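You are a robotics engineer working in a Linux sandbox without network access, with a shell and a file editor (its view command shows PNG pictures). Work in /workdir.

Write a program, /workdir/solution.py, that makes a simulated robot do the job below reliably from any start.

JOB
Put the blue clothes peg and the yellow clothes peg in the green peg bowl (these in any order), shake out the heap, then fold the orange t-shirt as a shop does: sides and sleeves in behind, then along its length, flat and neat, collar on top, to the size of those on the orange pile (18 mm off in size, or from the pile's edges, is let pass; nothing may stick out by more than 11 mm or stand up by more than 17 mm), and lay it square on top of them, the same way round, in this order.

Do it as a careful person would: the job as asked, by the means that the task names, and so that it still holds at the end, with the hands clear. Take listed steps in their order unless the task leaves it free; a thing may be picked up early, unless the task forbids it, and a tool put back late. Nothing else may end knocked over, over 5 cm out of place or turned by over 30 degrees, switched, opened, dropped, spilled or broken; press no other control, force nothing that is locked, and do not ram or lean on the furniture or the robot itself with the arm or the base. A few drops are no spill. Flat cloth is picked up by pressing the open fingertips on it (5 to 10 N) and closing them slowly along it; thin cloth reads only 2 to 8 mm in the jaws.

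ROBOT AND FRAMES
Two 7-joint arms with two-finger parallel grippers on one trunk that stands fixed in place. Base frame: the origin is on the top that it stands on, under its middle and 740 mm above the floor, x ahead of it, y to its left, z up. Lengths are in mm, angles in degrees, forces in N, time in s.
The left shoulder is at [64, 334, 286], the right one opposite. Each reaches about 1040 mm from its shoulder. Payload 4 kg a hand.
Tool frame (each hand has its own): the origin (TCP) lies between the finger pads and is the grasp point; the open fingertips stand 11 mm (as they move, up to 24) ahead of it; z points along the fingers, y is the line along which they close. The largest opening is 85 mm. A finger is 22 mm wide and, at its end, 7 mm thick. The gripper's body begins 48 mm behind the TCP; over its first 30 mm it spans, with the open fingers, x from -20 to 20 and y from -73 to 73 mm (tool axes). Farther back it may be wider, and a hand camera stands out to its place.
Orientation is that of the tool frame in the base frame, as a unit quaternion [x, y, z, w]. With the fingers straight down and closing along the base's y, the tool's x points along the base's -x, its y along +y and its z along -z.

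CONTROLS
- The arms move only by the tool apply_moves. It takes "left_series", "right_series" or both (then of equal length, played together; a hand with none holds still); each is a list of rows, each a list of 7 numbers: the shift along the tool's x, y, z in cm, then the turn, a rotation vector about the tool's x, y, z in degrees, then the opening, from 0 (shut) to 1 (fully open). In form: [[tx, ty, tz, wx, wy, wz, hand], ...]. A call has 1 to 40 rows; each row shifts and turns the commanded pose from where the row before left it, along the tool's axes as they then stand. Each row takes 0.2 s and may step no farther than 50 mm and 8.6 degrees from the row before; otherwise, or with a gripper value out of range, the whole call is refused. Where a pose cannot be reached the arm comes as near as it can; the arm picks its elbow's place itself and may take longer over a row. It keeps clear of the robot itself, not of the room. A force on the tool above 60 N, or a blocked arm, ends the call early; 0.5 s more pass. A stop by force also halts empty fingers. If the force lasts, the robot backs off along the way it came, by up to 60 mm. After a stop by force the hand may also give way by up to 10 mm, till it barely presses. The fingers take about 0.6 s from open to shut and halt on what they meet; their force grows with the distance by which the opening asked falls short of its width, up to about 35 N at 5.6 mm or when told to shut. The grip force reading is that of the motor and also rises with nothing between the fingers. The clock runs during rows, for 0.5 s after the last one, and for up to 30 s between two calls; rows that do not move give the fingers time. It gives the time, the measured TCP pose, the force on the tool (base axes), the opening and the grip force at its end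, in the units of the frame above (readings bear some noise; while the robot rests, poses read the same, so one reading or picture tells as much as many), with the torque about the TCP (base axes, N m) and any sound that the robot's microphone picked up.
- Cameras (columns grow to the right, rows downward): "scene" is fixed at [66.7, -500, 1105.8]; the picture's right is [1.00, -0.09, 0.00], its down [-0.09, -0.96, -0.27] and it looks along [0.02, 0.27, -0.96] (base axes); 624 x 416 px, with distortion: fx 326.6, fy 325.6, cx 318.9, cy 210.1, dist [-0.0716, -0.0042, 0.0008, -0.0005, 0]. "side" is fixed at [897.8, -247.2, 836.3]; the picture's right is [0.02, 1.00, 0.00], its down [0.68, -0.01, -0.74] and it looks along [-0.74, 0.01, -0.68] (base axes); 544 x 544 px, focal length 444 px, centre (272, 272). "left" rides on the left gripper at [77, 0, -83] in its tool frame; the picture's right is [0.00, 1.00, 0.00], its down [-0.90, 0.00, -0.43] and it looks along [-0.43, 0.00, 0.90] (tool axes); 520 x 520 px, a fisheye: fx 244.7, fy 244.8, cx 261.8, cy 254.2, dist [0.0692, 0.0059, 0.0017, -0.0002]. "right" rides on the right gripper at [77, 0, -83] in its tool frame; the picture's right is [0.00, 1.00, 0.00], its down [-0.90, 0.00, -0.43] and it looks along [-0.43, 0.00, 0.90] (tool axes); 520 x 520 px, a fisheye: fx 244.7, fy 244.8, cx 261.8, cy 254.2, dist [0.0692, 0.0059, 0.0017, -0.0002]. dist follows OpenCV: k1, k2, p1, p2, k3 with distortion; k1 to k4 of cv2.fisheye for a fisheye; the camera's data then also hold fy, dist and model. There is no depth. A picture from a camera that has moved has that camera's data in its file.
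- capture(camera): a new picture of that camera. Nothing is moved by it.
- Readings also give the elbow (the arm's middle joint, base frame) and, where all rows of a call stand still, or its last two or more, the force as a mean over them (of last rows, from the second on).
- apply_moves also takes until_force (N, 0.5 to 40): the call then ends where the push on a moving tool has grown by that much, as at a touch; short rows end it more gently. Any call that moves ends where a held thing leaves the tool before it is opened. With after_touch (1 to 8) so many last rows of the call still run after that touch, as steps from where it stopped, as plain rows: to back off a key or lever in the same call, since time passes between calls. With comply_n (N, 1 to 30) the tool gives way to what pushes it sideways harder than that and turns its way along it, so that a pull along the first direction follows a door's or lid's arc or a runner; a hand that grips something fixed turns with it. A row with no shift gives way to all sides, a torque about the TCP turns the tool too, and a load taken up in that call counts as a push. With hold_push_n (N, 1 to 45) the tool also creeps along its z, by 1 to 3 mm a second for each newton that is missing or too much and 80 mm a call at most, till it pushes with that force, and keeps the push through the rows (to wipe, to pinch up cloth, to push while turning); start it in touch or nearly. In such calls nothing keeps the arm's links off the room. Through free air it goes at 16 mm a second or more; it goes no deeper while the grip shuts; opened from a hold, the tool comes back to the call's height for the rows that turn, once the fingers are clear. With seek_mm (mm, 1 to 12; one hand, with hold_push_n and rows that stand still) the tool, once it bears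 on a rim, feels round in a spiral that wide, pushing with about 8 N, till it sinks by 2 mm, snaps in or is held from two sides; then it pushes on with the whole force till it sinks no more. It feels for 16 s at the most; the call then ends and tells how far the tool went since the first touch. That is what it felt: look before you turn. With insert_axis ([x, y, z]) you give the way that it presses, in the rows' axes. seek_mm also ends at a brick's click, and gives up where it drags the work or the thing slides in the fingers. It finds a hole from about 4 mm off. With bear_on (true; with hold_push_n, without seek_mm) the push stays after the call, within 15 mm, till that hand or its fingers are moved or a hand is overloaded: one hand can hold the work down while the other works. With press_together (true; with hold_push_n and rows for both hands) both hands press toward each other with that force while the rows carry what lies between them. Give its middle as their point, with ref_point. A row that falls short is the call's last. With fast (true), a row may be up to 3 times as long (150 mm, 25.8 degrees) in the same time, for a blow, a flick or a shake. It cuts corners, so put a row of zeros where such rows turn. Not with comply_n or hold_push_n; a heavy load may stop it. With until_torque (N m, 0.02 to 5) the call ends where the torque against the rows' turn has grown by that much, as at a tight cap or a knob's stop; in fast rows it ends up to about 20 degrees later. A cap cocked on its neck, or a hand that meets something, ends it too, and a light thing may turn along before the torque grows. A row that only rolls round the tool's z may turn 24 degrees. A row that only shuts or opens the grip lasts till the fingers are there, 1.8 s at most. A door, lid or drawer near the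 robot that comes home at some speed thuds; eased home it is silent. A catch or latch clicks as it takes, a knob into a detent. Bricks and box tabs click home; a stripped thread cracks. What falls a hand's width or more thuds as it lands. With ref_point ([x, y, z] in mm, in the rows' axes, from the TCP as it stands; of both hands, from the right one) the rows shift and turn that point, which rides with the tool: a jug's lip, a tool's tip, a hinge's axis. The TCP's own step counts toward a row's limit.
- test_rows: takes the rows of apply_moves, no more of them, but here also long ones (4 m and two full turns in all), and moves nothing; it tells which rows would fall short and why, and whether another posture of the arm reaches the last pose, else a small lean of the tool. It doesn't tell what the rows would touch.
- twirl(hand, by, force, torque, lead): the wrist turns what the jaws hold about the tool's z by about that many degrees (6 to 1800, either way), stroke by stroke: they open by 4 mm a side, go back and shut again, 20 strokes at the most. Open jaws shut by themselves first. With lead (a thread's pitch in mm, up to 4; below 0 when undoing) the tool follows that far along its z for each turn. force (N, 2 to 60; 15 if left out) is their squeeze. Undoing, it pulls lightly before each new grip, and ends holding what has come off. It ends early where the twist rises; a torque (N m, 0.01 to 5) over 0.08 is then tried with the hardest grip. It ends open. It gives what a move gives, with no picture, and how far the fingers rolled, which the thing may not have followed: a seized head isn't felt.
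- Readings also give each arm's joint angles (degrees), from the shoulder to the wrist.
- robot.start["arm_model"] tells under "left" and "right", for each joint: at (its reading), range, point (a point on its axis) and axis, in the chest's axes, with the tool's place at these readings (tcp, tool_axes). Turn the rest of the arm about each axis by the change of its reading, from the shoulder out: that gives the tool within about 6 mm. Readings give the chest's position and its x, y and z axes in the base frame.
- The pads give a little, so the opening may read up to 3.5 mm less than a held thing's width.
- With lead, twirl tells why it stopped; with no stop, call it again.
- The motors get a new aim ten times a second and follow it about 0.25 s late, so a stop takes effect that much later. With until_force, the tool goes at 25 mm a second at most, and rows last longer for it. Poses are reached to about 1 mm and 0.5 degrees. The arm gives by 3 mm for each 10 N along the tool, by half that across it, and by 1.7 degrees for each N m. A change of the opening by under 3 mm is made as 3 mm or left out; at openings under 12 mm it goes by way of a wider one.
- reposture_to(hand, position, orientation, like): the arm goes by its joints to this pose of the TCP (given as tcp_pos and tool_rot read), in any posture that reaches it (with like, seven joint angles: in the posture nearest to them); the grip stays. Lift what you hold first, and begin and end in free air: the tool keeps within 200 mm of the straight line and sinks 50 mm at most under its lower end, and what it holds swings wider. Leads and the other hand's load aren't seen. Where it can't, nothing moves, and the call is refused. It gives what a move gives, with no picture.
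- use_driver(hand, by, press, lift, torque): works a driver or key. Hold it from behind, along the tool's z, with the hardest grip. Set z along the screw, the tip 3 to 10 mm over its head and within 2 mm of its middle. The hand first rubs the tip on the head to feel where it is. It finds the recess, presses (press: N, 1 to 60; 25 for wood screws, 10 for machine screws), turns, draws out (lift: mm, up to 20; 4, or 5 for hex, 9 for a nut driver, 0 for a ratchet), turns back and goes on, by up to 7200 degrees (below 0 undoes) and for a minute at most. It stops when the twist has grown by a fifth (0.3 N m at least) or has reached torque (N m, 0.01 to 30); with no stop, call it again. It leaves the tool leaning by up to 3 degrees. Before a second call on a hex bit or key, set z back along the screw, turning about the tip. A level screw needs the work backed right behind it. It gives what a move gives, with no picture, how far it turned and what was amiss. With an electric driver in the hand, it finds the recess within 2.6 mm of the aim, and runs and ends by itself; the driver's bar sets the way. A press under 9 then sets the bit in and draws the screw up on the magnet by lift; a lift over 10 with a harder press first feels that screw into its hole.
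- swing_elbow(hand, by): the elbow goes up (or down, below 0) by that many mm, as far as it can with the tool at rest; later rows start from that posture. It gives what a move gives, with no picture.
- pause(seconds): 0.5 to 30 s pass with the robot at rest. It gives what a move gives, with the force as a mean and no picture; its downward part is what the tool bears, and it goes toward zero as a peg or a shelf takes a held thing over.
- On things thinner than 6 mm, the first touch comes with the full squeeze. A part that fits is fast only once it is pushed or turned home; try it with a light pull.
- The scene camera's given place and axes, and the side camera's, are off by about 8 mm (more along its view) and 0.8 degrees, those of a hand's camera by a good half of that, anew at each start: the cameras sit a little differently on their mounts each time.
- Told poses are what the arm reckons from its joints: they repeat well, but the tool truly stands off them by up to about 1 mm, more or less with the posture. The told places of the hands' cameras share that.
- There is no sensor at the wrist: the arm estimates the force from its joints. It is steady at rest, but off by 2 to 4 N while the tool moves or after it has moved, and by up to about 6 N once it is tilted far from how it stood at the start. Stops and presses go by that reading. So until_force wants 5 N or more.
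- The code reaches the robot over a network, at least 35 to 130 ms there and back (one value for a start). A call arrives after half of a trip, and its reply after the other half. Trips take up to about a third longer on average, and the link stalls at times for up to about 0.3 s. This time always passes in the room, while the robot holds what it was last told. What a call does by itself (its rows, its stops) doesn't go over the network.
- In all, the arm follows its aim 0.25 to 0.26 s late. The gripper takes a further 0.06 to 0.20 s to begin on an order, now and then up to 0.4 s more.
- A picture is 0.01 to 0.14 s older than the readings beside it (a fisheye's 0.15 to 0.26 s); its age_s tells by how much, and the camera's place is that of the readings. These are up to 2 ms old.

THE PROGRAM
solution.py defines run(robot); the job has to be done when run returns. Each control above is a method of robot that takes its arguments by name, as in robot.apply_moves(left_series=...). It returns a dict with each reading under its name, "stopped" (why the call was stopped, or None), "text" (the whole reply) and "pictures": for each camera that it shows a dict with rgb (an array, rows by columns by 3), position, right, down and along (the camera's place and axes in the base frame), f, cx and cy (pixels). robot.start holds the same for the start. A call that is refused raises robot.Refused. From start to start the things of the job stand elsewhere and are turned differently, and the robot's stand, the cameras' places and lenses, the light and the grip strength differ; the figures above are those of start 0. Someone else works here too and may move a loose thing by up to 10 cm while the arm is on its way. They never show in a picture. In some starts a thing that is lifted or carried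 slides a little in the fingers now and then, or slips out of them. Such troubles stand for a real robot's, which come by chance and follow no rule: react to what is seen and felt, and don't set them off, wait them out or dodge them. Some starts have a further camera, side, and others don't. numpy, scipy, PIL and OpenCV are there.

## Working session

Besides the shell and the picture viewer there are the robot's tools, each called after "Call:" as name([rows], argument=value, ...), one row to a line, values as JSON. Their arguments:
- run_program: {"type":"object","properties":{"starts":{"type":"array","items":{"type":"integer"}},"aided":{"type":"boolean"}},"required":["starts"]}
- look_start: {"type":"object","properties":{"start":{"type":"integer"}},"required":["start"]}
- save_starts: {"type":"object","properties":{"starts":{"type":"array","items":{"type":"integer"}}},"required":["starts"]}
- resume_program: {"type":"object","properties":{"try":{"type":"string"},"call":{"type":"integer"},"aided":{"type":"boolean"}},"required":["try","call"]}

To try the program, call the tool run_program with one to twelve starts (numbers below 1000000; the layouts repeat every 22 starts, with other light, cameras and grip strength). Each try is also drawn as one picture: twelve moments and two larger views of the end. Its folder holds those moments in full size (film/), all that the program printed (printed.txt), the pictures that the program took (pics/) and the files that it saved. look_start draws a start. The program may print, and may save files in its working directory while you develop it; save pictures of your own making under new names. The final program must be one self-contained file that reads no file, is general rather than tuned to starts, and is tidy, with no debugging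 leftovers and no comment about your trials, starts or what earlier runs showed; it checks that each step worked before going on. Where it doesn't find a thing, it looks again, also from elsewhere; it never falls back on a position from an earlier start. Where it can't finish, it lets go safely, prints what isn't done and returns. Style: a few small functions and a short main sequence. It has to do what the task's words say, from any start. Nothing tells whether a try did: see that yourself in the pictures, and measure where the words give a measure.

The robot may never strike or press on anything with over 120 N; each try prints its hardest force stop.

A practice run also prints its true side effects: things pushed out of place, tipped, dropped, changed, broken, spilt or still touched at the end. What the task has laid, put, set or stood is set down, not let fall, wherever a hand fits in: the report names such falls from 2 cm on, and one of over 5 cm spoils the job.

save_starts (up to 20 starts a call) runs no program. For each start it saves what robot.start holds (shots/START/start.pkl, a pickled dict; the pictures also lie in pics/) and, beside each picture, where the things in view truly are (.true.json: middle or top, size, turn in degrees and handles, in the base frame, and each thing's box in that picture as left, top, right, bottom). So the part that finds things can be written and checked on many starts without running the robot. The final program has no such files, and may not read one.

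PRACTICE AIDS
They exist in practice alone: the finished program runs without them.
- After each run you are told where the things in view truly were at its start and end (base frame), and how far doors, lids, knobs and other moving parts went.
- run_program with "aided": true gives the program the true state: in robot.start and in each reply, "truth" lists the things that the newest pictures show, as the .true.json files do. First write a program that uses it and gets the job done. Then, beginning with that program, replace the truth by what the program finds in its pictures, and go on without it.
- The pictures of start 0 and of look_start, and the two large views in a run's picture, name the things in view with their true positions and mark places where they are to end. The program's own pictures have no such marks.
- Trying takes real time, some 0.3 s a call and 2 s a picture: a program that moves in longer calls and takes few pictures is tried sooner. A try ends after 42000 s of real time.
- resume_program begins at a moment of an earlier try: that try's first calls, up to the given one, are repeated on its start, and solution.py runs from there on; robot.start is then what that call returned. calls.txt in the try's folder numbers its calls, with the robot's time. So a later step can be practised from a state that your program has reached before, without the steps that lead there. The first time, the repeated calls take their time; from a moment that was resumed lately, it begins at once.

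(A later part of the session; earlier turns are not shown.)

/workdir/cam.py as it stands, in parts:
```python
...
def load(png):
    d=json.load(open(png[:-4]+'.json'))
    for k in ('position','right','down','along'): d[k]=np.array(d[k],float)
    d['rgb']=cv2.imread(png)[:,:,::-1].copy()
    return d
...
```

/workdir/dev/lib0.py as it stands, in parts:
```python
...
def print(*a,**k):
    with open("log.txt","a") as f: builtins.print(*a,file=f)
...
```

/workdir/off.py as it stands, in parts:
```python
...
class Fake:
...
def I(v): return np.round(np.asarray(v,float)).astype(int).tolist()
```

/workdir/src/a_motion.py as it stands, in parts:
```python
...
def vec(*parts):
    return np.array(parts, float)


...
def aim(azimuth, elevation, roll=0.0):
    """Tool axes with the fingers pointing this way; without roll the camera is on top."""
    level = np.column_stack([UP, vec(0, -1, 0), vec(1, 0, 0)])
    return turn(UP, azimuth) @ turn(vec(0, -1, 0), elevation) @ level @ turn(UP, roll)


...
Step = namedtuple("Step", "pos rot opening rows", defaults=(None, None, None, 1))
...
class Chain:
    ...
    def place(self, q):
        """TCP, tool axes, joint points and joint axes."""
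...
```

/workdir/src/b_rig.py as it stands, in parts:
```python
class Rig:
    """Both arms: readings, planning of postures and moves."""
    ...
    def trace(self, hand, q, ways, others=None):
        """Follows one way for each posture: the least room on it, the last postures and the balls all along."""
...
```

View /workdir/pics/t.png

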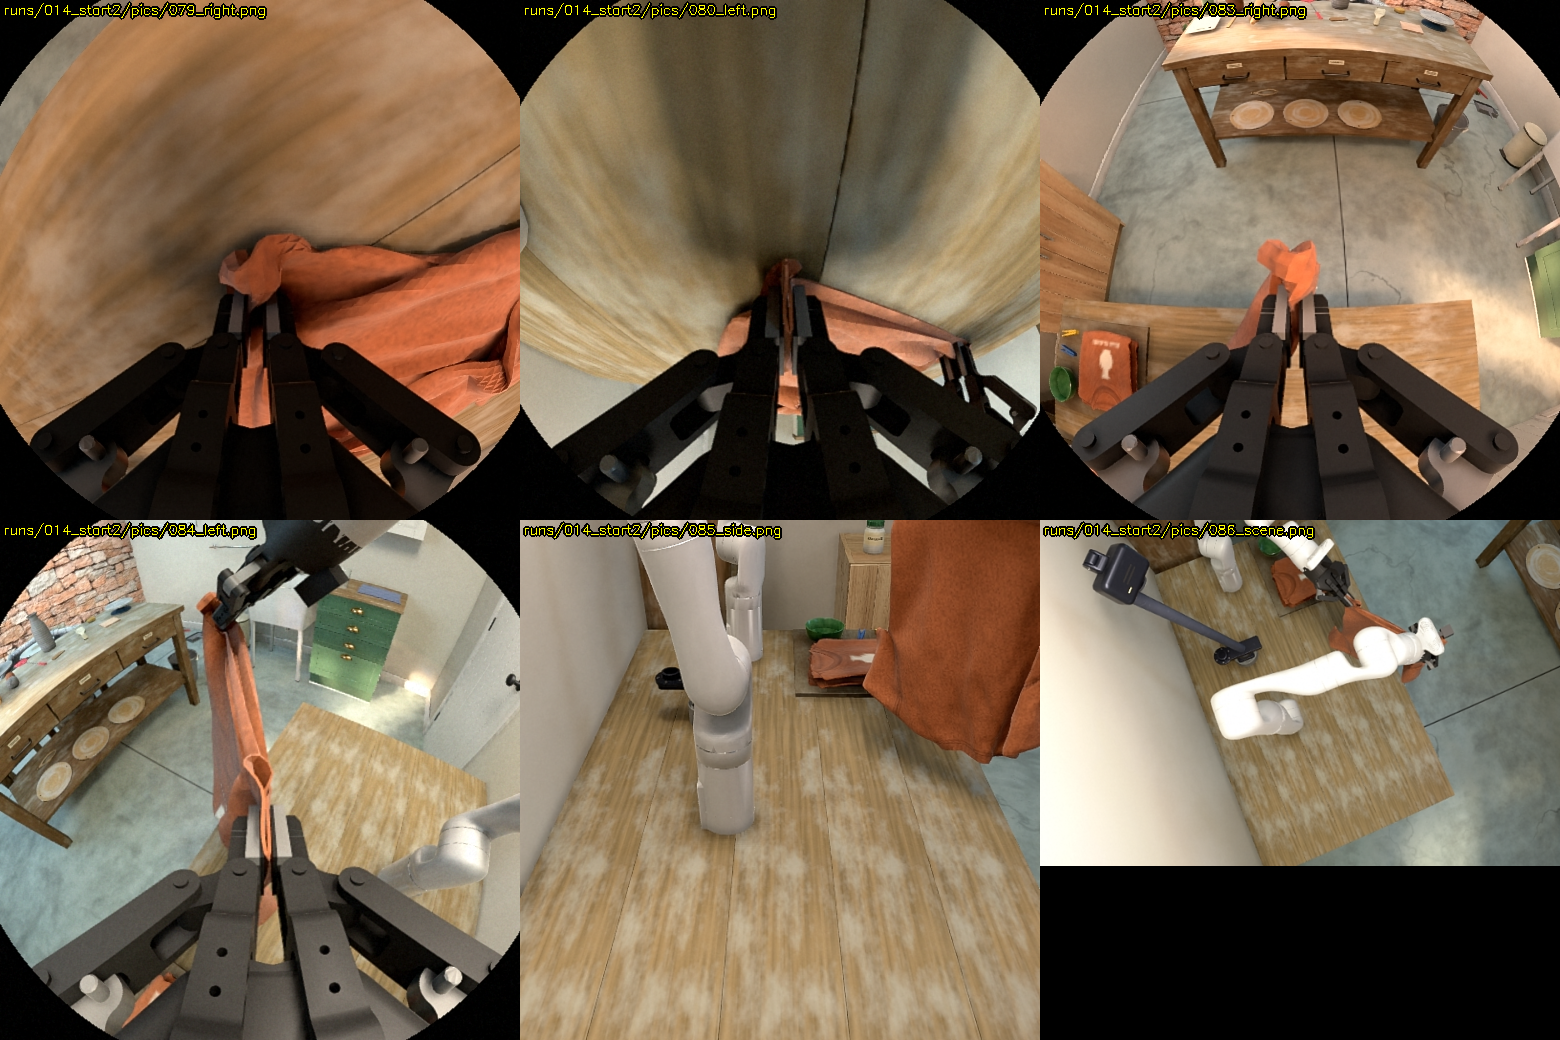

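```bash
cd /workdir && ls && cat src/a_motion.py && cat src/b_rig.py
```

```text
__pycache__
cam.py
dev
k.py
mk.sh
mont.py
mx.sh
off.py
pics
runs
shots
show.sh
solution.py
src
start0
from collections import namedtuple

import cv2
import numpy as np
from scipy import ndimage, optimize
from scipy.spatial.transform import Rotation

HANDS = ("left", "right")
OTHER = {"left": "right", "right": "left"}
SIDE = {"left": 1, "right": -1}
UP = np.array([0.0, 0.0, 1.0])
JAWS = 85.0


class Setback(Exception):
    """A step did not work out."""


# ---------------------------------------------------------------- geometry

def vec(*parts):
    return np.array(parts, float)


def unit(v):
    return np.asarray(v, float) / np.linalg.norm(v)


def at(point, z):
    return vec(point[0], point[1], z)


def heading(v):
    return np.degrees(np.arctan2(v[1], v[0]))


def toward(angle):
    return vec(np.cos(np.radians(angle)), np.sin(np.radians(angle)), 0)


def turn(axis, angle):
    return Rotation.from_rotvec(unit(axis) * np.radians(angle)).as_matrix()


def aim(azimuth, elevation, roll=0.0):
    """Tool axes with the fingers pointing this way; without roll the camera is on top."""
    level = np.column_stack([UP, vec(0, -1, 0), vec(1, 0, 0)])
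    return turn(UP, azimuth) @ turn(vec(0, -1, 0), elevation) @ level @ turn(UP, roll)


def tip_reach(opening):
    """How far the fingertips stand ahead of the TCP."""
    return np.interp(opening, [0, 25, 38, 51, 68, 85], [24.4, 24.1, 23.1, 21.2, 17.4, 11.4])


# ---------------------------------------------------------------- arms

Step = namedtuple("Step", "pos rot opening rows", defaults=(None, None, None, 1))


def filled(way, start):
    """The way with all that its steps leave out taken from the step before."""
    steps = [start]
    for step in way:
        steps.append(Step(*[old if new is None else new for old, new in zip(steps[-1], step)]))
    return steps[1:]


def sampled(way, parts=8):
    """Positions and axes at even parts of each leg of a way."""
    share = np.arange(1, parts + 1)[:, None] / parts
    pos, rot = [way[0].pos[None]], [way[0].rot[None]]
    for a, b in zip(way, way[1:]):
        pos.append(a.pos + share * (b.pos - a.pos))
        rot.append(a.rot @ Rotation.from_rotvec(share * Rotation.from_matrix(a.rot.T @ b.rot).as_rotvec()).as_matrix())
    return np.concatenate(pos), np.concatenate(rot)


class Chain:
    """Kinematics of one arm, for many postures at once."""

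    HAND_BALLS = np.array([[0, 0, -240], [0, 0, -170], [0, 0, -110], [0, 40, -65], [0, -40, -65],
                           [77, 0, -88], [55, 25, -165], [55, -25, -165]], float)
    RADII = np.array([48, 48, 48, 48, 44, 42, 42, 42, 42, 44, 42, 24, 24, 24, 24, 24], float)

    def __init__(self, model, chest):
        self.rest = np.radians(model["at"])
        self.low, self.high = np.radians(model["range"]).T
        self.points = np.array(model["point"]) + chest
        self.axes = np.array([unit(a) for a in model["axis"]])
        self.tcp = np.array(model["tcp"]) + chest
        self.tool = Rotation.from_matrix(np.array(model["tool_axes"]).T).as_matrix()
        self.cross = np.array([np.cross(np.eye(3), a) for a in self.axes])
        self.foot = at(self.points[0], 0)

    def place(self, q):
        """TCP, tool axes, joint points and joint axes."""
        change = (q - self.rest)[..., None, None]
        turns = np.eye(3) + np.sin(change) * self.cross + (1 - np.cos(change)) * (self.cross @ self.cross)
        rot, shift = np.eye(3)[None], np.zeros((len(q), 3))
        points, axes = np.empty((2, len(q), 7, 3))
        for i in range(7):
            points[:, i], axes[:, i] = rot @ self.points[i] + shift, rot @ self.axes[i]
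            rot = rot @ turns[:, i]
            shift = points[:, i] - rot @ self.points[i]
        return rot @ self.tcp + shift, rot @ self.tool, points, axes

    def solve(self, q, pos, rot, rounds):
        """Least joint motion to a pose, as the arm itself does it, and what is left over in mm."""
        for _ in range(rounds):
            tcp, tool, points, axes = self.place(q)
            miss = np.hstack([(pos - tcp) / 300, Rotation.from_matrix(rot @ tool.swapaxes(1, 2)).as_rotvec()])
            jac = np.concatenate([np.cross(axes, tcp[:, None] - points) / 300, axes], 2)
            step = (jac @ np.linalg.solve(jac.swapaxes(1, 2) @ jac + 5e-4 * np.eye(6), miss[..., None]))[..., 0]
            step /= np.maximum(1, 2 * np.abs(step).max(1, keepdims=True))
            q = np.clip(q + step, self.low, self.high)
        return q, 300 * np.linalg.norm(miss, axis=1)

    def balls(self, q):
        """Middles of the balls that cover the arm."""
        tcp, tool, points, _ = self.place(q)
        share = np.arange(1, 5)[:, None] / 4
        links = [points[:, a, None] + share * (points[:, b, None] - points[:, a, None]) for a, b in ((1, 3), (3, 5))]
        return np.concatenate(links + [tcp[:, None] + self.HAND_BALLS @ tool.swapaxes(1, 2)], 1)

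    def postures(self, pos, rot):
        """Postures with the elbow up that reach a pose."""
        bearing = np.radians(heading(pos - 310 * rot[:, 2] - self.foot)) * self.axes[0, 2]
        seeds = [[bearing + swing, 0.6, swing * 1.2, 1.6, twist, bend, roll]
                 for swing in (-0.7, -0.35, 0, 0.35, 0.7) for twist, bend in ((0, 0.9), (0, -0.9)) for roll in (-2, 0, 2)]
        q, miss = self.solve(np.array(seeds), pos, rot, 16)
        return q[miss < 1]


class Rig:
    """Both arms: readings, planning of postures and moves."""

    def __init__(self, robot):
        self.robot, self.state = robot, robot.start
        chest = vec(*robot.start["chest position"])
        self.chain = {h: Chain(robot.start["arm_model"][h], chest) for h in HANDS}
        self.asked = {h: self.opening(h) for h in HANDS}
        self.posts = {"mast": (vec(0, 0), 25, 2000), "mast foot": (vec(30, 0), 45, 110)}
        self.walls = []

    def pos(self, hand):
        return vec(*self.state[hand + "_tcp_pos"])

    def rot(self, hand):
        return Rotation.from_quat(self.state[hand + "_tool_rot"]).as_matrix()

    def opening(self, hand):
        return self.state[hand + "_opening"]

    def force(self, hand):
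        return vec(*self.state[hand + "_contact_force"])

    def joints(self, hand):
        return np.radians([self.state[hand + "_joint angles"]])

    def here(self, hand):
        return Step(self.pos(hand), self.rot(hand), self.asked[hand])

    def look(self, camera):
        return self.robot.capture(camera=camera)["pictures"][camera]

    def wait(self, seconds):
        self.state = self.robot.pause(seconds=seconds)

    def move(self, ways, pace=48.0, **options):
        """Plays the hands' ways together, leg by leg, at `pace` mm a row at most."""
        count = max(len(way) for way in ways.values())
        ways = {h: filled([Step()] + way + [Step()] * (count - len(way)), self.here(h)) for h, way in ways.items()}
        series = {h: [] for h in ways}
        for i in range(count):
            legs = {h: (w[i], w[i + 1], Rotation.from_matrix(w[i].rot.T @ w[i + 1].rot).as_rotvec()) for h, w in ways.items()}
            rows = int(np.ceil(max(max(np.linalg.norm(b.pos - a.pos) / pace, b.rows,
                                       np.degrees(np.linalg.norm(spin)) / max(8.4, pace / 5.9)) for a, b, spin in legs.values())))
            for h, (a, b, spin) in legs.items():
                for k in range(rows):
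                    axes = a.rot @ Rotation.from_rotvec(spin * k / rows).as_matrix()
                    opening = np.clip((a.opening + (b.opening - a.opening) * (k + 1) / rows) / JAWS, 0, 1)
                    series[h].append(np.r_[(b.pos - a.pos) @ axes / rows / 10, np.degrees(spin) / rows, opening].tolist())
        for first in range(0, len(series[h]), 40):
            part = {h: rows[first:first + 40] for h, rows in series.items()}
            fast = {"fast": True} if pace > 50 else {}
            self.state = self.robot.apply_moves(**{h + "_series": rows for h, rows in part.items()}, **options, **fast)
            self.asked.update({h: rows[-1][6] * JAWS for h, rows in part.items()})
            if self.state["stopped"]:
                return False
        return all(np.linalg.norm(self.pos(h) - way[-1].pos) < 15 for h, way in ways.items())

    def room(self, hand, q, others):
        """How well postures keep off joint limits and obstacles: below 0 they do not, 1 is ample."""
        chain = self.chain[hand]
        balls = chain.balls(q)
        gaps = [balls[..., 2] + 12]
        for centre, radius, height in [*self.posts.values(), (self.chain[OTHER[hand]].foot[:2], 55, 335)]:
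            gaps.append(np.hypot(np.maximum(np.linalg.norm(balls[..., :2] - centre, axis=2) - radius, 0),
                                 np.maximum(balls[..., 2] - height, 0)))
        own = np.hypot(np.linalg.norm(balls[..., :2] - chain.foot[:2], axis=2), np.maximum(balls[..., 2] - 286, 0)) - 52
        gaps.append(np.where(np.arange(len(Chain.RADII)) > 5, own, 999))
        gaps += [(balls - point) @ normal for point, normal in self.walls]
        if others is not None:
            gaps.append((np.linalg.norm(balls[:, :, None] - others, axis=3) - Chain.RADII).min(2))
        clear = (np.min(gaps, 0) - Chain.RADII).min(1)
        slack = np.degrees(np.minimum(q - chain.low, chain.high - q)) / vec(25, 15, 25, 8, 25, 12, 20)
        return np.minimum((clear - 10) / 40, slack.min(1) - 0.1), balls

    def trace(self, hand, q, ways, others=None):
        """Follows one way for each posture: the least room on it, the last postures and the balls all along."""
        cache = {id(way): way for way in ways}
        cache = {key: sampled(way) for key, way in cache.items()}
        pos, rot = (np.stack([cache[id(way)][k] for way in ways], 1) for k in (0, 1))
        least, track = np.ones(len(q)), []
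        for k in range(len(pos)):
            q, miss = self.chain[hand].solve(q, pos[k], rot[k], 3)
            room, balls = self.room(hand, q, None if others is None else others[min(k, len(others) - 1)])
            least = np.minimum(least, np.where(miss > 6, -miss / 20, room))
            track.append(balls)
        return least, q, np.stack(track, 1)

    def standing(self, hand):
        return self.chain[hand].balls(self.joints(hand))

    def plan(self, hand, ways, others=None):
        """The best of several ways (earlier ones are preferred) and the posture to begin it in."""
        starts = [self.chain[hand].postures(way[0].pos, way[0].rot) for way in ways]
        which = np.concatenate([np.full(len(q), i) for i, q in enumerate(starts)]).astype(int)
        if not len(which):
            return Plan(-99, ways[0], None, None)
        starts = np.concatenate(starts)
        room, ends, track = self.trace(hand, starts, [ways[i] for i in which], others)
        awkward = (np.abs(starts[:, 2]) + np.abs(ends[:, 2])) / 8 + np.abs(starts - self.joints(hand)).max(1) / 12
        best = np.argmax(room + 2 * np.minimum(room, 0.25) - awkward - 0.4 * which / len(ways))
        return Plan(room[best], ways[which[best]], starts[best], track[best])

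    def enter(self, hand, plan):
        """Brings the hand to the first pose of a plan: straight if that leaves it room, else by its joints."""
        first = plan.way[0]
        if plan.posture is None:
            raise Setback("a pose is out of reach")
        room, q, _ = self.trace(hand, self.joints(hand), [[self.here(hand), first]], self.standing(OTHER[hand]))
        rest = self.trace(hand, q, [plan.way])[0]
        if min(room[0], rest[0]) > min(plan.room, 0.6) - 0.1 and np.abs(q - plan.posture)[0, :3].max() < 0.6:
            self.move({hand: [first]})
        else:
            self.state = self.robot.reposture_to(hand=hand, position=first.pos.tolist(), like=np.degrees(plan.posture).tolist(),
                                                 orientation=Rotation.from_matrix(first.rot).as_quat().tolist())

    def ready(self, choices):
        """Picks for each hand one of its ways, to be played together, and goes to their beginnings."""
        plans = {}
        for hand, ways in choices.items():
            other = OTHER[hand]
            others = plans[other].track if other in plans else None if other in choices else self.standing(other)
            plans[hand] = self.plan(hand, [filled(way, self.here(hand)) for way in ways], others)
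        for hand, plan in plans.items():
            self.enter(hand, plan)
        return {hand: plan.way for hand, plan in plans.items()}


Plan = namedtuple("Plan", "room way posture track")
```

```bash
cd /workdir && cat dev/spy.py dev/util.py mx.sh show.sh cam.py off.py mont.py; ls dev runs; cat dev/e8.py
```

```text
MODEL={'left': {'at': [46.03, 36.11, 3.66, 42.81, -2.17, 101.08, 136.5], 'range': [[-175.0, 175.0], [-126.0, 126.0], [-175.0, 175.0], [2.0, 145.0], [-175.0, 175.0], [-117.0, 117.0], [-175.0, 175.0]], 'point': [[60.0, 330.0, -128.3], [63.9, 333.7, 0.0], [154.5, 248.9, 170.0], [236.3, 155.0, 339.7], [380.3, 9.6, 379.7], [455.6, -62.0, 400.2], [455.6, -62.2, 232.7]], 'axis': [[0.0, 0.0, -1.0], [0.7197, 0.6943, 0.0], [0.4092, -0.4241, 0.8079], [0.6824, 0.7301, 0.0376], [0.7118, -0.6753, 0.193], [0.6882, 0.7255, 0.0004], [0.0009, -0.0003, -1.0]], 'slides': [False, False, False, False, False, False, False], 'tcp': [455.8, -62.2, 90.7], 'tool_axes': [[-1.0, -0.0002, -0.0009], [-0.0002, 1.0, -0.0003], [0.0009, -0.0003, -1.0]]}, 'right': {'at': [-4.93, 27.28, 40.69, 75.53, -17.42, 83.31, -135.69], 'range': [[-175.0, 175.0], [-126.0, 126.0], [-175.0, 175.0], [2.0, 145.0], [-175.0, 175.0], [-117.0, 117.0], [-175.0, 175.0]], 'point': [[60.0, -330.0, -128.3], [59.5, -335.4, 0.0], [155.0, -350.0, 187.0], [255.2, -353.8, 372.1], [407.3, -494.1, 346.4], [482.6, -567.6, 334.2], [482.8, -567.9, 166.8]], 'axis': [[0.0, 0.0, 1.0], [0.0859, 0.9963, 0.0], [-0.4566, 0.0394, -0.8888], [0.6425, 0.7057, -0.2988], [-0.71, 0.6948, 0.1144], [0.6993, 0.7148, -0.0014], [-0.0006, 0.0025, 1.0]], 'slides': [False, False, False, False, False, False, False], 'tcp': [482.9, -568.2, 24.7], 'tool_axes': [[-1.0, 0.0011, -0.0006], [0.0011, 1.0, -0.0025], [0.0006, -0.0025, -1.0]]}}
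import time, json, traceback
def log(*a):
    with open("log.txt","a") as f: print(*a,file=f)
def I(v): return np.round(np.asarray(v,float)).astype(int).tolist()
class Spy:
    def __init__(s,robot):
        s.r=robot; s.start=dict(robot.start); s.start.setdefault('arm_model',MODEL); s.Refused=robot.Refused; s.t0=time.time(); s.n=0; s.last=s.start; s.things={}; s.note(s.start)
    def note(s,r):
        for t in r.get('truth') or []:
            if t['name']=='folded orange t-shirt' and t['centre'][2]<30: continue
            s.things[t['name']]=t
            if t['name']=='orange t-shirt': log('      T',I(t['own_corners']),'neck',I(t['neck']),'open',t['lies_open'],'top',t['top_z'])
    def __getattr__(s,name):
        def call(**kw):
            s.n+=1
            try: r=getattr(s.r,name)(**kw)
            except s.Refused as e: log(s.n,name,'REFUSED',e); raise
            if name=='test_rows': return r
            r={**{k:v for k,v in s.last.items() if k not in('truth','arm_model')},**r}; s.last=r
            hs=[h for h in HANDS if h+'_series' in kw or kw.get('hand')==h]
            log(f"{s.n} [{r['clock']:.0f}|{time.time()-s.t0:.0f}] {name[:5]} {kw.get('camera','')}",(r['stopped'] or '')[:90],*[f"{h[0].upper()}{I(r[h+'_tcp_pos'])} o{r[h+'_opening']} F{I(r[h+'_contact_force'])} q{I(r[h+'_joint angles'])}".replace(', ',',') for h in hs])
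            s.note(r)
            if name=='capture':
                with open('caps.jsonl','a') as f: print(json.dumps({'n':s.n,'camera':kw['camera'],**{k:v for k,v in r.items() if k not in('pictures','text')}},default=lambda o:np.asarray(o).tolist()),file=f)
            return r
        return call
_plan=Rig.plan
def plan_logged(self,hand,ways,*a,**k):
    t=time.process_time(); p=_plan(self,hand,ways,*a,**k)
    log('   plan',hand,'room %.2f'%p.room,'way',[i for i,w in enumerate(ways) if w is p.way],'of',len(ways),'cpu %.2f'%(time.process_time()-t)); return p
Rig.plan=plan_logged
def begin(robot):
    spy=Spy(robot); rig=Rig(spy)
    for h in HANDS:
        if rig.opening(h)<16: rig.asked[h]=0.
    return rig,spy

def truth(spy): 
    t=spy.things['orange t-shirt']; return np.array(t['own_corners']),vec(*t['neck'])
def upright(close,lean=None,tilt=0):
    """fingers down, closing along heading `close`; the wrist leans toward heading `lean`"""
    R=aim(close+90,-90)
    return R if not tilt else turn(toward(lean+90),tilt)@R
def xpinch(rig,targets,opening=50,push=7):
    ch={}
    for h,(p,Rs) in targets.items():
        ch[h]=[[Step(at(p,90)-R[:,2]*tip_reach(opening),R,opening),Step(at(p,3+11*abs(R[2,0]))-R[:,2]*tip_reach(opening))] for R in Rs]
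    w=rig.ready(ch); rig.move({h:v[1:] for h,v in w.items()})
    rig.move({h:[Step(rows=3),Step(opening=0,rows=8),Step(rows=2)] for h in w},hold_push_n=push)
def view(rig,hand,p,z=380):
    a=heading(vec(*p[:2],0)-rig.chain[hand].foot)
    rig.ready({hand:[[Step(at(p,z)+toward(a)*80,aim(a,-80),85)]]})
    return rig.look(hand)
#!/bin/bash
cd /workdir; cat src/*.py dev/spy.py dev/util.py dev/$1.py > solution.py; python3 -m py_compile solution.py; date
#!/bin/bash
cd /workdir; date; R=$(ls -d runs/$1* | head -1)
cat $R/log.txt | cut -c1-260 | uniq | tail -${5:-60}
tail -1 $R/calls.txt
python3 mont.py pics/t.png ${2:-4} ${3:-480} $(ls $R/pics/*.png | grep -v /000_ | tail -${4:-12})
import numpy as np, cv2, json, pickle
def load(png):
    d=json.load(open(png[:-4]+'.json'))
    for k in ('position','right','down','along'): d[k]=np.array(d[k],float)
    d['rgb']=cv2.imread(png)[:,:,::-1].copy()
    return d
def project(p,P):
    P=np.asarray(P,float); v=P-p['position']
    x,y,z=v@p['right'],v@p['down'],v@p['along']
    k=p.get('dist'); fy=p.get('fy',p['f'])
    if p.get('model')=='fisheye':
        r=np.hypot(x,y)+1e-9; t=np.arctan2(r,z); t2=t*t
        s=t*(1+t2*(k[0]+t2*(k[1]+t2*(k[2]+t2*k[3]))))/r
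        a,b=x*s,y*s; ok=t<1.15
    else:
        ok=z>1; z=np.maximum(z,1); a,b=x/z,y/z; r2=a*a+b*b; ok=ok&(r2<2.2)
        if k is not None:
            s=1+r2*(k[0]+r2*(k[1]+r2*k[4]))
            a,b=a*s+2*k[2]*a*b+k[3]*(r2+2*a*a),b*s+k[2]*(r2+2*b*b)+2*k[3]*a*b
    u,w=p['cx']+p['f']*a,p['cy']+fy*b
    return np.stack([np.where(ok,u,-1e4),np.where(ok,w,-1e4)],-1)
def top(p,x0=-450,x1=950,y0=-1000,y1=700,res=2.,z=0):
    # rows: x falling, cols: y falling
    X,Y=np.meshgrid(np.arange(x1,x0,-res),np.arange(y1,y0,-res),indexing='ij')
    uv=project(p,np.stack([X,Y,np.full_like(X,z)],-1)).astype(np.float32)
    return cv2.remap(p['rgb'],uv[...,0],uv[...,1],cv2.INTER_CUBIC)
def grid(im,x0=-450,x1=950,y0=-1000,y1=700,res=2.,step=100):
    im=im[:,:,::-1].copy(); o=im.copy()
    for x in range(int(np.ceil(x0/step))*step,int(x1)+1,step):
        r=int((x1-x)/res); cv2.line(o,(0,r),(im.shape[1],r),(255,255,0),1)
    for y in range(int(np.ceil(y0/step))*step,int(y1)+1,step):
        c=int((y1-y)/res); cv2.line(o,(c,0),(c,im.shape[0]),(255,255,0),1)
    im=cv2.addWeighted(im,.75,o,.25,0)
    for x in range(int(np.ceil(x0/step))*step,int(x1)+1,step): cv2.putText(im,str(x),(2,int((x1-x)/res)),0,.35,(0,255,255),1)
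    for y in range(int(np.ceil(y0/step))*step,int(y1)+1,step): cv2.putText(im,str(y),(int((y1-y)/res),im.shape[0]-4),0,.35,(0,255,255),1)
    return im
import pickle,glob,time
for f in sorted(glob.glob('/workdir/src/*.py')): exec(open(f).read())
class Fake:
    Refused=KeyError
    def __init__(s,n=0): s.start=pickle.load(open(f'/workdir/shots/{n}/start.pkl','rb'))
def I(v): return np.round(np.asarray(v,float)).astype(int).tolist()
import cv2, numpy as np, sys
def mont(files, cols, out, w=None, labels=None):
    ims=[]
    for i,f in enumerate(files):
        im=cv2.imread(f) if isinstance(f,str) else f
        if im is None: continue
        if w: im=cv2.resize(im,(w,int(im.shape[0]*w/im.shape[1])),interpolation=cv2.INTER_AREA if w<im.shape[1] else cv2.INTER_CUBIC)
        im=im.copy()
        lab=labels[i] if labels else (f if isinstance(f,str) else str(i))
        cv2.putText(im,str(lab)[-34:],(3,14),0,0.45,(0,0,0),3);cv2.putText(im,str(lab)[-34:],(3,14),0,0.45,(0,255,255),1)
        ims.append(im)
    H=max(i.shape[0] for i in ims);W=max(i.shape[1] for i in ims)
    rows=(len(ims)+cols-1)//cols
    o=np.zeros((H*rows,W*cols,3),np.uint8)
    for i,im in enumerate(ims): o[i//cols*H:i//cols*H+im.shape[0],i%cols*W:i%cols*W+im.shape[1]]=im
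    cv2.imwrite(out,o)
if __name__=='__main__':
    mont(sys.argv[4:],int(sys.argv[2]),sys.argv[1],int(sys.argv[3]) or None)
dev:
e1.py
e2.py
e3.py
e4.py
e5.py
e6.py
e7.py
e8.py
kin.py
lib0.py
model.py
spy.py
util.py

runs:
003_start0
004_start0
004_start1
004_start2
004_start3
005_start0
005_start1
005_start2
005_start3
005_start4
005_start5
005_start6
005_start7
006_start0
006_start2
006_start3
007_start2
008_start2
009_start2
010_start0
011_start2
012_start2
013_start2
014_start2
def run(robot):
    rig,spy=begin(robot)
    rig.look('right')
    c=vec(333,-109,0); R=aim(-90,-90)
    w=rig.ready({'right':[[Step(vec(345,-335,150),R,85),Step(vec(345,-335,15)),Step(vec(335,-100,15)),Step(vec(335,95,15)),Step(vec(335,70,15)),Step(vec(335,50,150))]],'left':[[Step(vec(450,450,350),aim(0,-70))]]})
    rig.move({'right':w['right'][1:]},pace=25)
    rig.move({'right':[Step(vec(430,-540,200))]})
    oc,_=truth(spy)
    xpinch(rig,{'right':(oc[1]+vec(-28,-3,0),[upright(55),upright(235)]),'left':(vec(220,-405,0),[upright(0,90,25),upright(180,90,25)])})
    rig.look('right');rig.look('left')
    rig.move({'left':[Step(vec(260,-330,250),aim(-80,-45)),Step(vec(330,-120,540),aim(-60,-30))],'right':[Step(vec(430,-520,250)),Step(vec(490,-340,540),aim(0,-45))]})
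    rig.look('right');rig.look('left');rig.look('side');rig.look('scene')
```

View /workdir/start0/pics/000_scene.png

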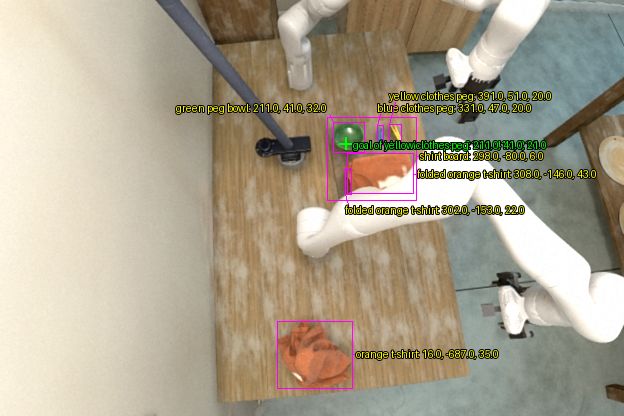

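View /workdir/start0/pics/000_side.png

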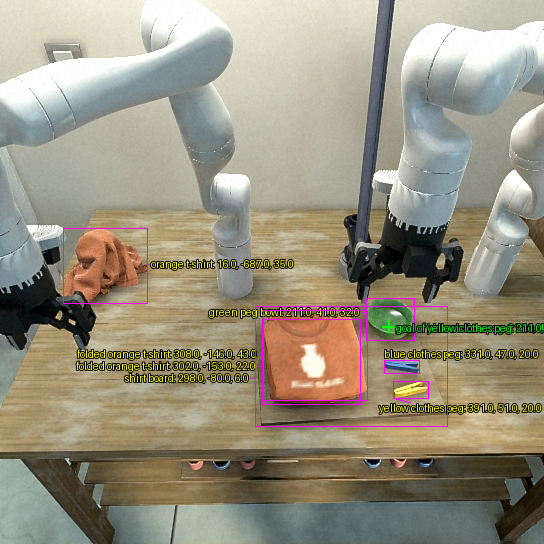

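```bash
cd /workdir && ./show.sh 014 3 500 6 30; python3 -c "
import json
for t in json.load(open('shots/2/pics/000_scene.true.json')): print(t)
" 2>&1 | head -30; ls shots/2 shots/2/pics
```

```text
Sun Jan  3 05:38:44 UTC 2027
3 [89|4] apply   L[450,451,350] o42.5 F[0,0,-1] q[-2,0,21,103,-9,60,27]
      T [[220, -382, 17], [432, -541, 2], [356, -831, 14], [106, -760, 19]] neck [290, -762, 29] open 0.54 top 52.0
4 [96|9] apply   R[335,51,150] o85.2 F[0,-2,0] q[62,31,12,96,-8,54,-137]
      T [[220, -382, 17], [432, -541, 2], [356, -831, 14], [106, -760, 19]] neck [290, -762, 29] open 0.54 top 52.0
5 [100|12] apply   R[430,-540,201] o85.2 F[0,-1,0] q[-10,23,28,100,-13,60,-48]
      T [[220, -382, 17], [432, -541, 2], [356, -831, 14], [106, -760, 19]] neck [290, -762, 29] open 0.54 top 52.0
   plan right room 1.00 way [1] of 2 cpu 0.02
   plan left room 0.93 way [0] of 2 cpu 0.02
6 [103|13] apply   R[404,-546,111] o49.9 F[1,-2,2] q[-24,28,12,111,-9,42,6]
      T [[220, -382, 17], [432, -541, 2], [356, -831, 14], [106, -760, 19]] neck [290, -762, 29] open 0.54 top 52.0
7 [108|16] apply   L[222,-395,109] o48.4 F[0,0,-1] q[73,54,-3,64,-7,38,-160]
      T [[220, -382, 17], [432, -541, 2], [356, -831, 14], [106, -760, 19]] neck [290, -762, 29] open 0.54 top 52.0
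8 [110|23] apply   L[220,-396,26] o48.4 F[0,1,0] q[73,60,-3,67,-8,30,-158] R[404,-544,24] o49.9 F[-1,-1,3] q[-26,39,9,115,-12,27,8]
      T [[218, -379, 13], [432, -541, 2], [356, -831, 14], [106, -760, 19]] neck [290, -762, 29] open 0.54 top 52.0
9 [119|104] apply   L[218,-402,28] o3.1 F[-1,1,7] q[74,60,-3,66,-9,29,-158] R[404,-545,27] o6.8 F[0,-1,7] q[-26,38,9,115,-12,27,8]
      T [[218, -383, 12], [422, -552, 1], [358, -831, 15], [108, -758, 20]] neck [293, -760, 29] open 0.48 top 52.0
10 [119|105] captu right 
      T [[218, -383, 12], [422, -552, 1], [358, -831, 15], [108, -758, 20]] neck [293, -760, 29] open 0.48 top 52.0
11 [119|106] captu left 
      T [[218, -383, 12], [422, -552, 1], [358, -831, 15], [108, -758, 20]] neck [293, -760, 29] open 0.48 top 52.0
12 [126|171] apply   L[331,-126,536] o3.1 F[5,-6,-3] q[-51,12,-121,97,29,32,-21] R[490,-335,538] o3.7 F[-3,6,-1] q[-2,-13,0,92,-2,57,2]
      T [[342, -143, 555], [522, -334, 530], [553, -346, 176], [323, -94, 150]] neck [467, -287, 104] open 0.14 top 556.0
13 [126|173] captu right 
      T [[342, -143, 555], [522, -334, 530], [555, -344, 177], [321, -93, 152]] neck [472, -282, 105] open 0.14 top 556.0
14 [126|174] captu left 
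      T [[342, -143, 555], [522, -334, 530], [558, -346, 177], [320, -94, 151]] neck [474, -280, 105] open 0.14 top 556.0
15 [126|175] captu side 
      T [[343, -143, 554], [522, -334, 530], [560, -349, 177], [319, -97, 150]] neck [476, -280, 105] open 0.14 top 557.0
16 [126|175] captu scene 
      T [[343, -143, 554], [522, -334, 531], [560, -353, 178], [319, -99, 150]] neck [476, -281, 105] open 0.15 top 557.0
61 126.6 s capture
time_s
things
shots/2:
pics
start.pkl

shots/2/pics:
000_left.json
000_left.png
000_left.true.json
000_right.json
000_right.png
000_right.true.json
000_scene.json
000_scene.png
000_scene.true.json
000_side.json
000_side.png
000_side.true.json
```

View /workdir/pics/t.png

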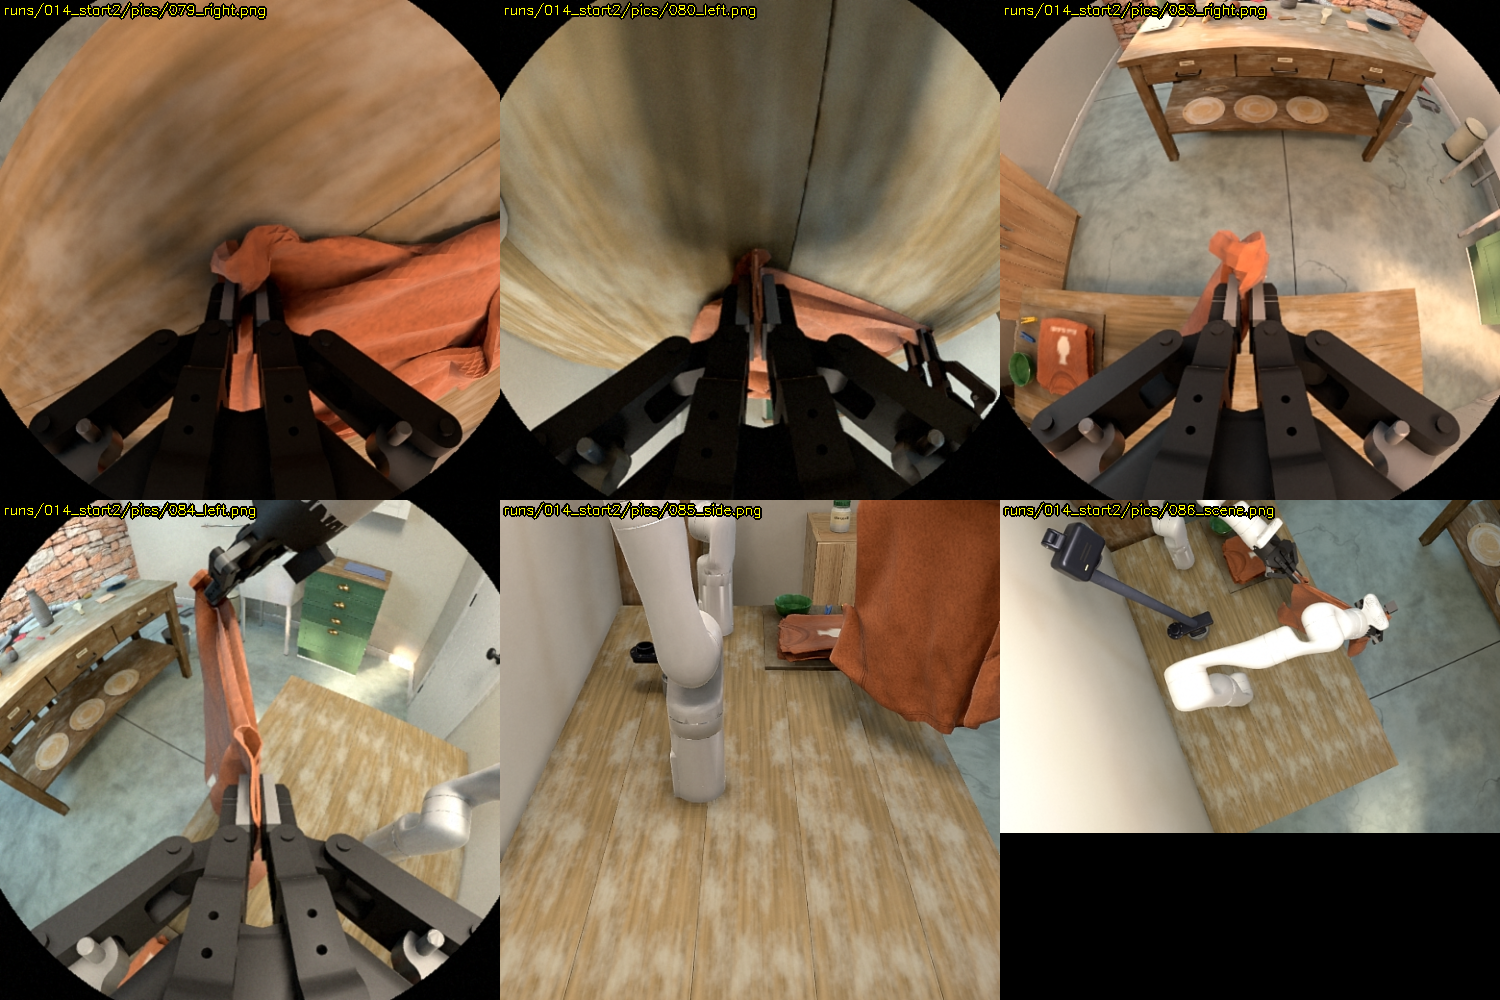

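```bash
cd /workdir && python3 -c "
import json
d=json.load(open('shots/2/pics/000_scene.true.json'))
for t in d['things']: print(t)
"; tail -1 runs/014_start2/caps.jsonl | cut -c1-3000
```

```text
{'name': 'blue clothes peg', 'centre': [363.0, 19.0, 20.0], 'size': [72.0, 18.0, 15.0], 'yaw': 83.0, 'tilt': 0, 'foot_top_z': [12.0, 27.0], 'box': [336, 107, 346, 128]}
{'name': 'green peg bowl', 'centre': [260.0, 8.0, 32.0], 'size': [110.0, 110.0, 41.0], 'yaw': -84.0, 'tilt': 0, 'foot_top_z': [12.0, 53.0], 'box': [300, 113, 332, 145]}
{'name': 'yellow clothes peg', 'centre': [423.0, 24.0, 20.0], 'size': [72.0, 18.0, 15.0], 'yaw': 107.0, 'tilt': 0, 'foot_top_z': [12.0, 27.0], 'box': [348, 100, 365, 119]}
{'name': 'orange t-shirt', 'centre': [141.0, -650.0, 35.0], 'corners': [[260.0, -677.0, 4.0], [125.0, -537.0, 11.0], [29.0, -597.0, 2.0], [132.0, -742.0, 7.0]], 'top_z': 131.0, 'own_corners': [[221.0, -653.0, 2.0], [145.0, -674.0, 2.0], [122.0, -551.0, 1.0], [203.0, -721.0, 3.0]], 'lies_open': 0.18, 'neck': [47.0, -601.0, 2.0], 'box': [321, 291, 400, 354]}
{'name': 'folded orange t-shirt', 'centre': [344.0, -175.0, 43.0], 'size': [215.0, 244.0, 21.0], 'yaw': 96.0, 'tilt': 0, 'foot_top_z': [33.0, 53.0], 'box': [319, 129, 401, 208]}
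{'name': 'folded orange t-shirt', 'centre': [340.0, -182.0, 22.0], 'size': [215.0, 244.0, 21.0], 'yaw': 93.0, 'tilt': 0, 'foot_top_z': [12.0, 33.0], 'box': [319, 161, 399, 210]}
{'name': 'shirt board', 'centre': [333.0, -109.0, 6.0], 'size': [380.0, 300.0, 12.0], 'yaw': 95.0, 'tilt': 0, 'foot_top_z': [0.0, 12.0], 'box': [285, 90, 414, 222]}
{"n": 16, "camera": "scene", "stopped": null, "clock": 126.4, "left_tcp_pos": [330.8, -125.7, 535.9], "left_tool_rot": [0.753, -0.436, 0.429, 0.242], "left_contact_force": [5.3, -5.8, -3.0], "left_torque": [-0.39, -0.42, -0.09], "left_opening": 3.1, "left_grip_force": 43.2, "left_joint angles": [-50.8, 11.8, -121.0, 97.0, 28.6, 32.0, -21.0], "left_elbow": [100.0, 402.2, 699.0], "right_tcp_pos": [489.8, -334.8, 538.3], "right_tool_rot": [0.925, -0.004, 0.38, -0.003], "right_contact_force": [-3.1, 5.7, -1.0], "right_torque": [0.12, -0.04, -0.08], "right_opening": 3.7, "right_grip_force": 43.6, "right_joint angles": [-2.2, -13.2, -0.2, 91.6, -1.9, 56.9, 1.9], "right_elbow": [-36.3, -332.0, 695.9], "chest position": [-0.2, 0.1, 285.8], "chest axes": [[1.0, 0.0, 0.0], [0.0, 1.0, 0.0], [0.0, 0.0, 1.0]], "taken": "", "right joints allow a turn about the tool's z of": [230.0, -230.0], "left joints allow a turn about the tool's z of": [230.0, -180.0], "left_mean force": [-0.86, 0.93, 6.96], "right_mean force": [-0.29, -1.71, 7.27], "truth": [{"name": "blue clothes peg", "centre": [381.0, 414.0, 20.0], "size": [72.0, 18.0, 15.0], "yaw": 78.0, "tilt": 0, "foot_top_z": [12.0, 27.0]}, {"name": "green peg bowl", "centre": [278.0, 410.0, 32.0], "size": [110.0, 110.0, 41.0], "yaw": -89.0, "tilt": 0, "foot_top_z": [12.0, 53.0]}, {"name": "yellow clothes peg", "centre": [441.0, 413.0, 20.0], "size": [72.0, 18.0, 15.0], "yaw": 102.0, "tilt": 0, "foot_top_z":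 [12.0, 27.0]}, {"name": "orange t-shirt", "centre": [445.0, -243.0, 308.0], "corners": [[568.0, -345.0, 189.0], [327.0, -88.0, 161.0], [308.0, -129.0, 158.0], [515.0, -375.0, 178.0]], "top_z": 557.0, "own_corners": [[343.0, -143.0, 554.0], [522.0, -334.0, 531.0], [560.0, -353.0, 178.0], [319.0, -99.0, 150.0]], "lies_open": 0.15, "neck": [476.0, -281.0, 105.0]}]}
```

```bash
cd /workdir && cat > /tmp/t.py <<'E'
from off import *
rig=Rig(Fake(0))
q=np.radians([[-50.8, 11.8, -121.0, 97.0, 28.6, 32.0, -21.0]])
c=rig.chain['left']; p,R,_,_=c.place(q)
way=[Step(p[0],R[0]),Step(vec(200,-150,520),aim(-70,-45)),Step(vec(175,60,500),aim(-70,-70)),Step(vec(175,60,430),aim(-70,-70)),Step(vec(175,-380,40),aim(-80,-55))]
for a,b in zip(way,way[1:]):
    r,q,_=rig.trace('left',q,[[a,b]]); print(r,I(np.degrees(q)))
q=np.radians([[-2.2, -13.2, -0.2, 91.6, -1.9, 56.9, 1.9]])
c=rig.chain['right']; p,R,_,_=c.place(q)
way=[Step(p[0],R[0]),Step(vec(463,-150,520),aim(30,-45)),Step(vec(438,60,500),aim(45,-60)),Step(vec(438,60,430),aim(45,-60)),Step(vec(438,-380,30),aim(20,-85))]
for a,b in zip(way,way[1:]):
    r,q,_=rig.trace('right',q,[[a,b]]); print(r,I(np.degrees(q)))
E
PYTHONPATH=. python3 /tmp/t.py
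```

```text
Traceback (most recent call last):
  File "/tmp/t.py", line 1, in <module>
    from off import *
  File "/workdir/off.py", line 2, in <module>
    for f in sorted(glob.glob('/workdir/src/*.py')): exec(open(f).read())
                                                     ~~~~^^^^^^^^^^^^^^^^
  File "<string>", line 3, in <module>
ModuleNotFoundError: No module named 'cv2'
```

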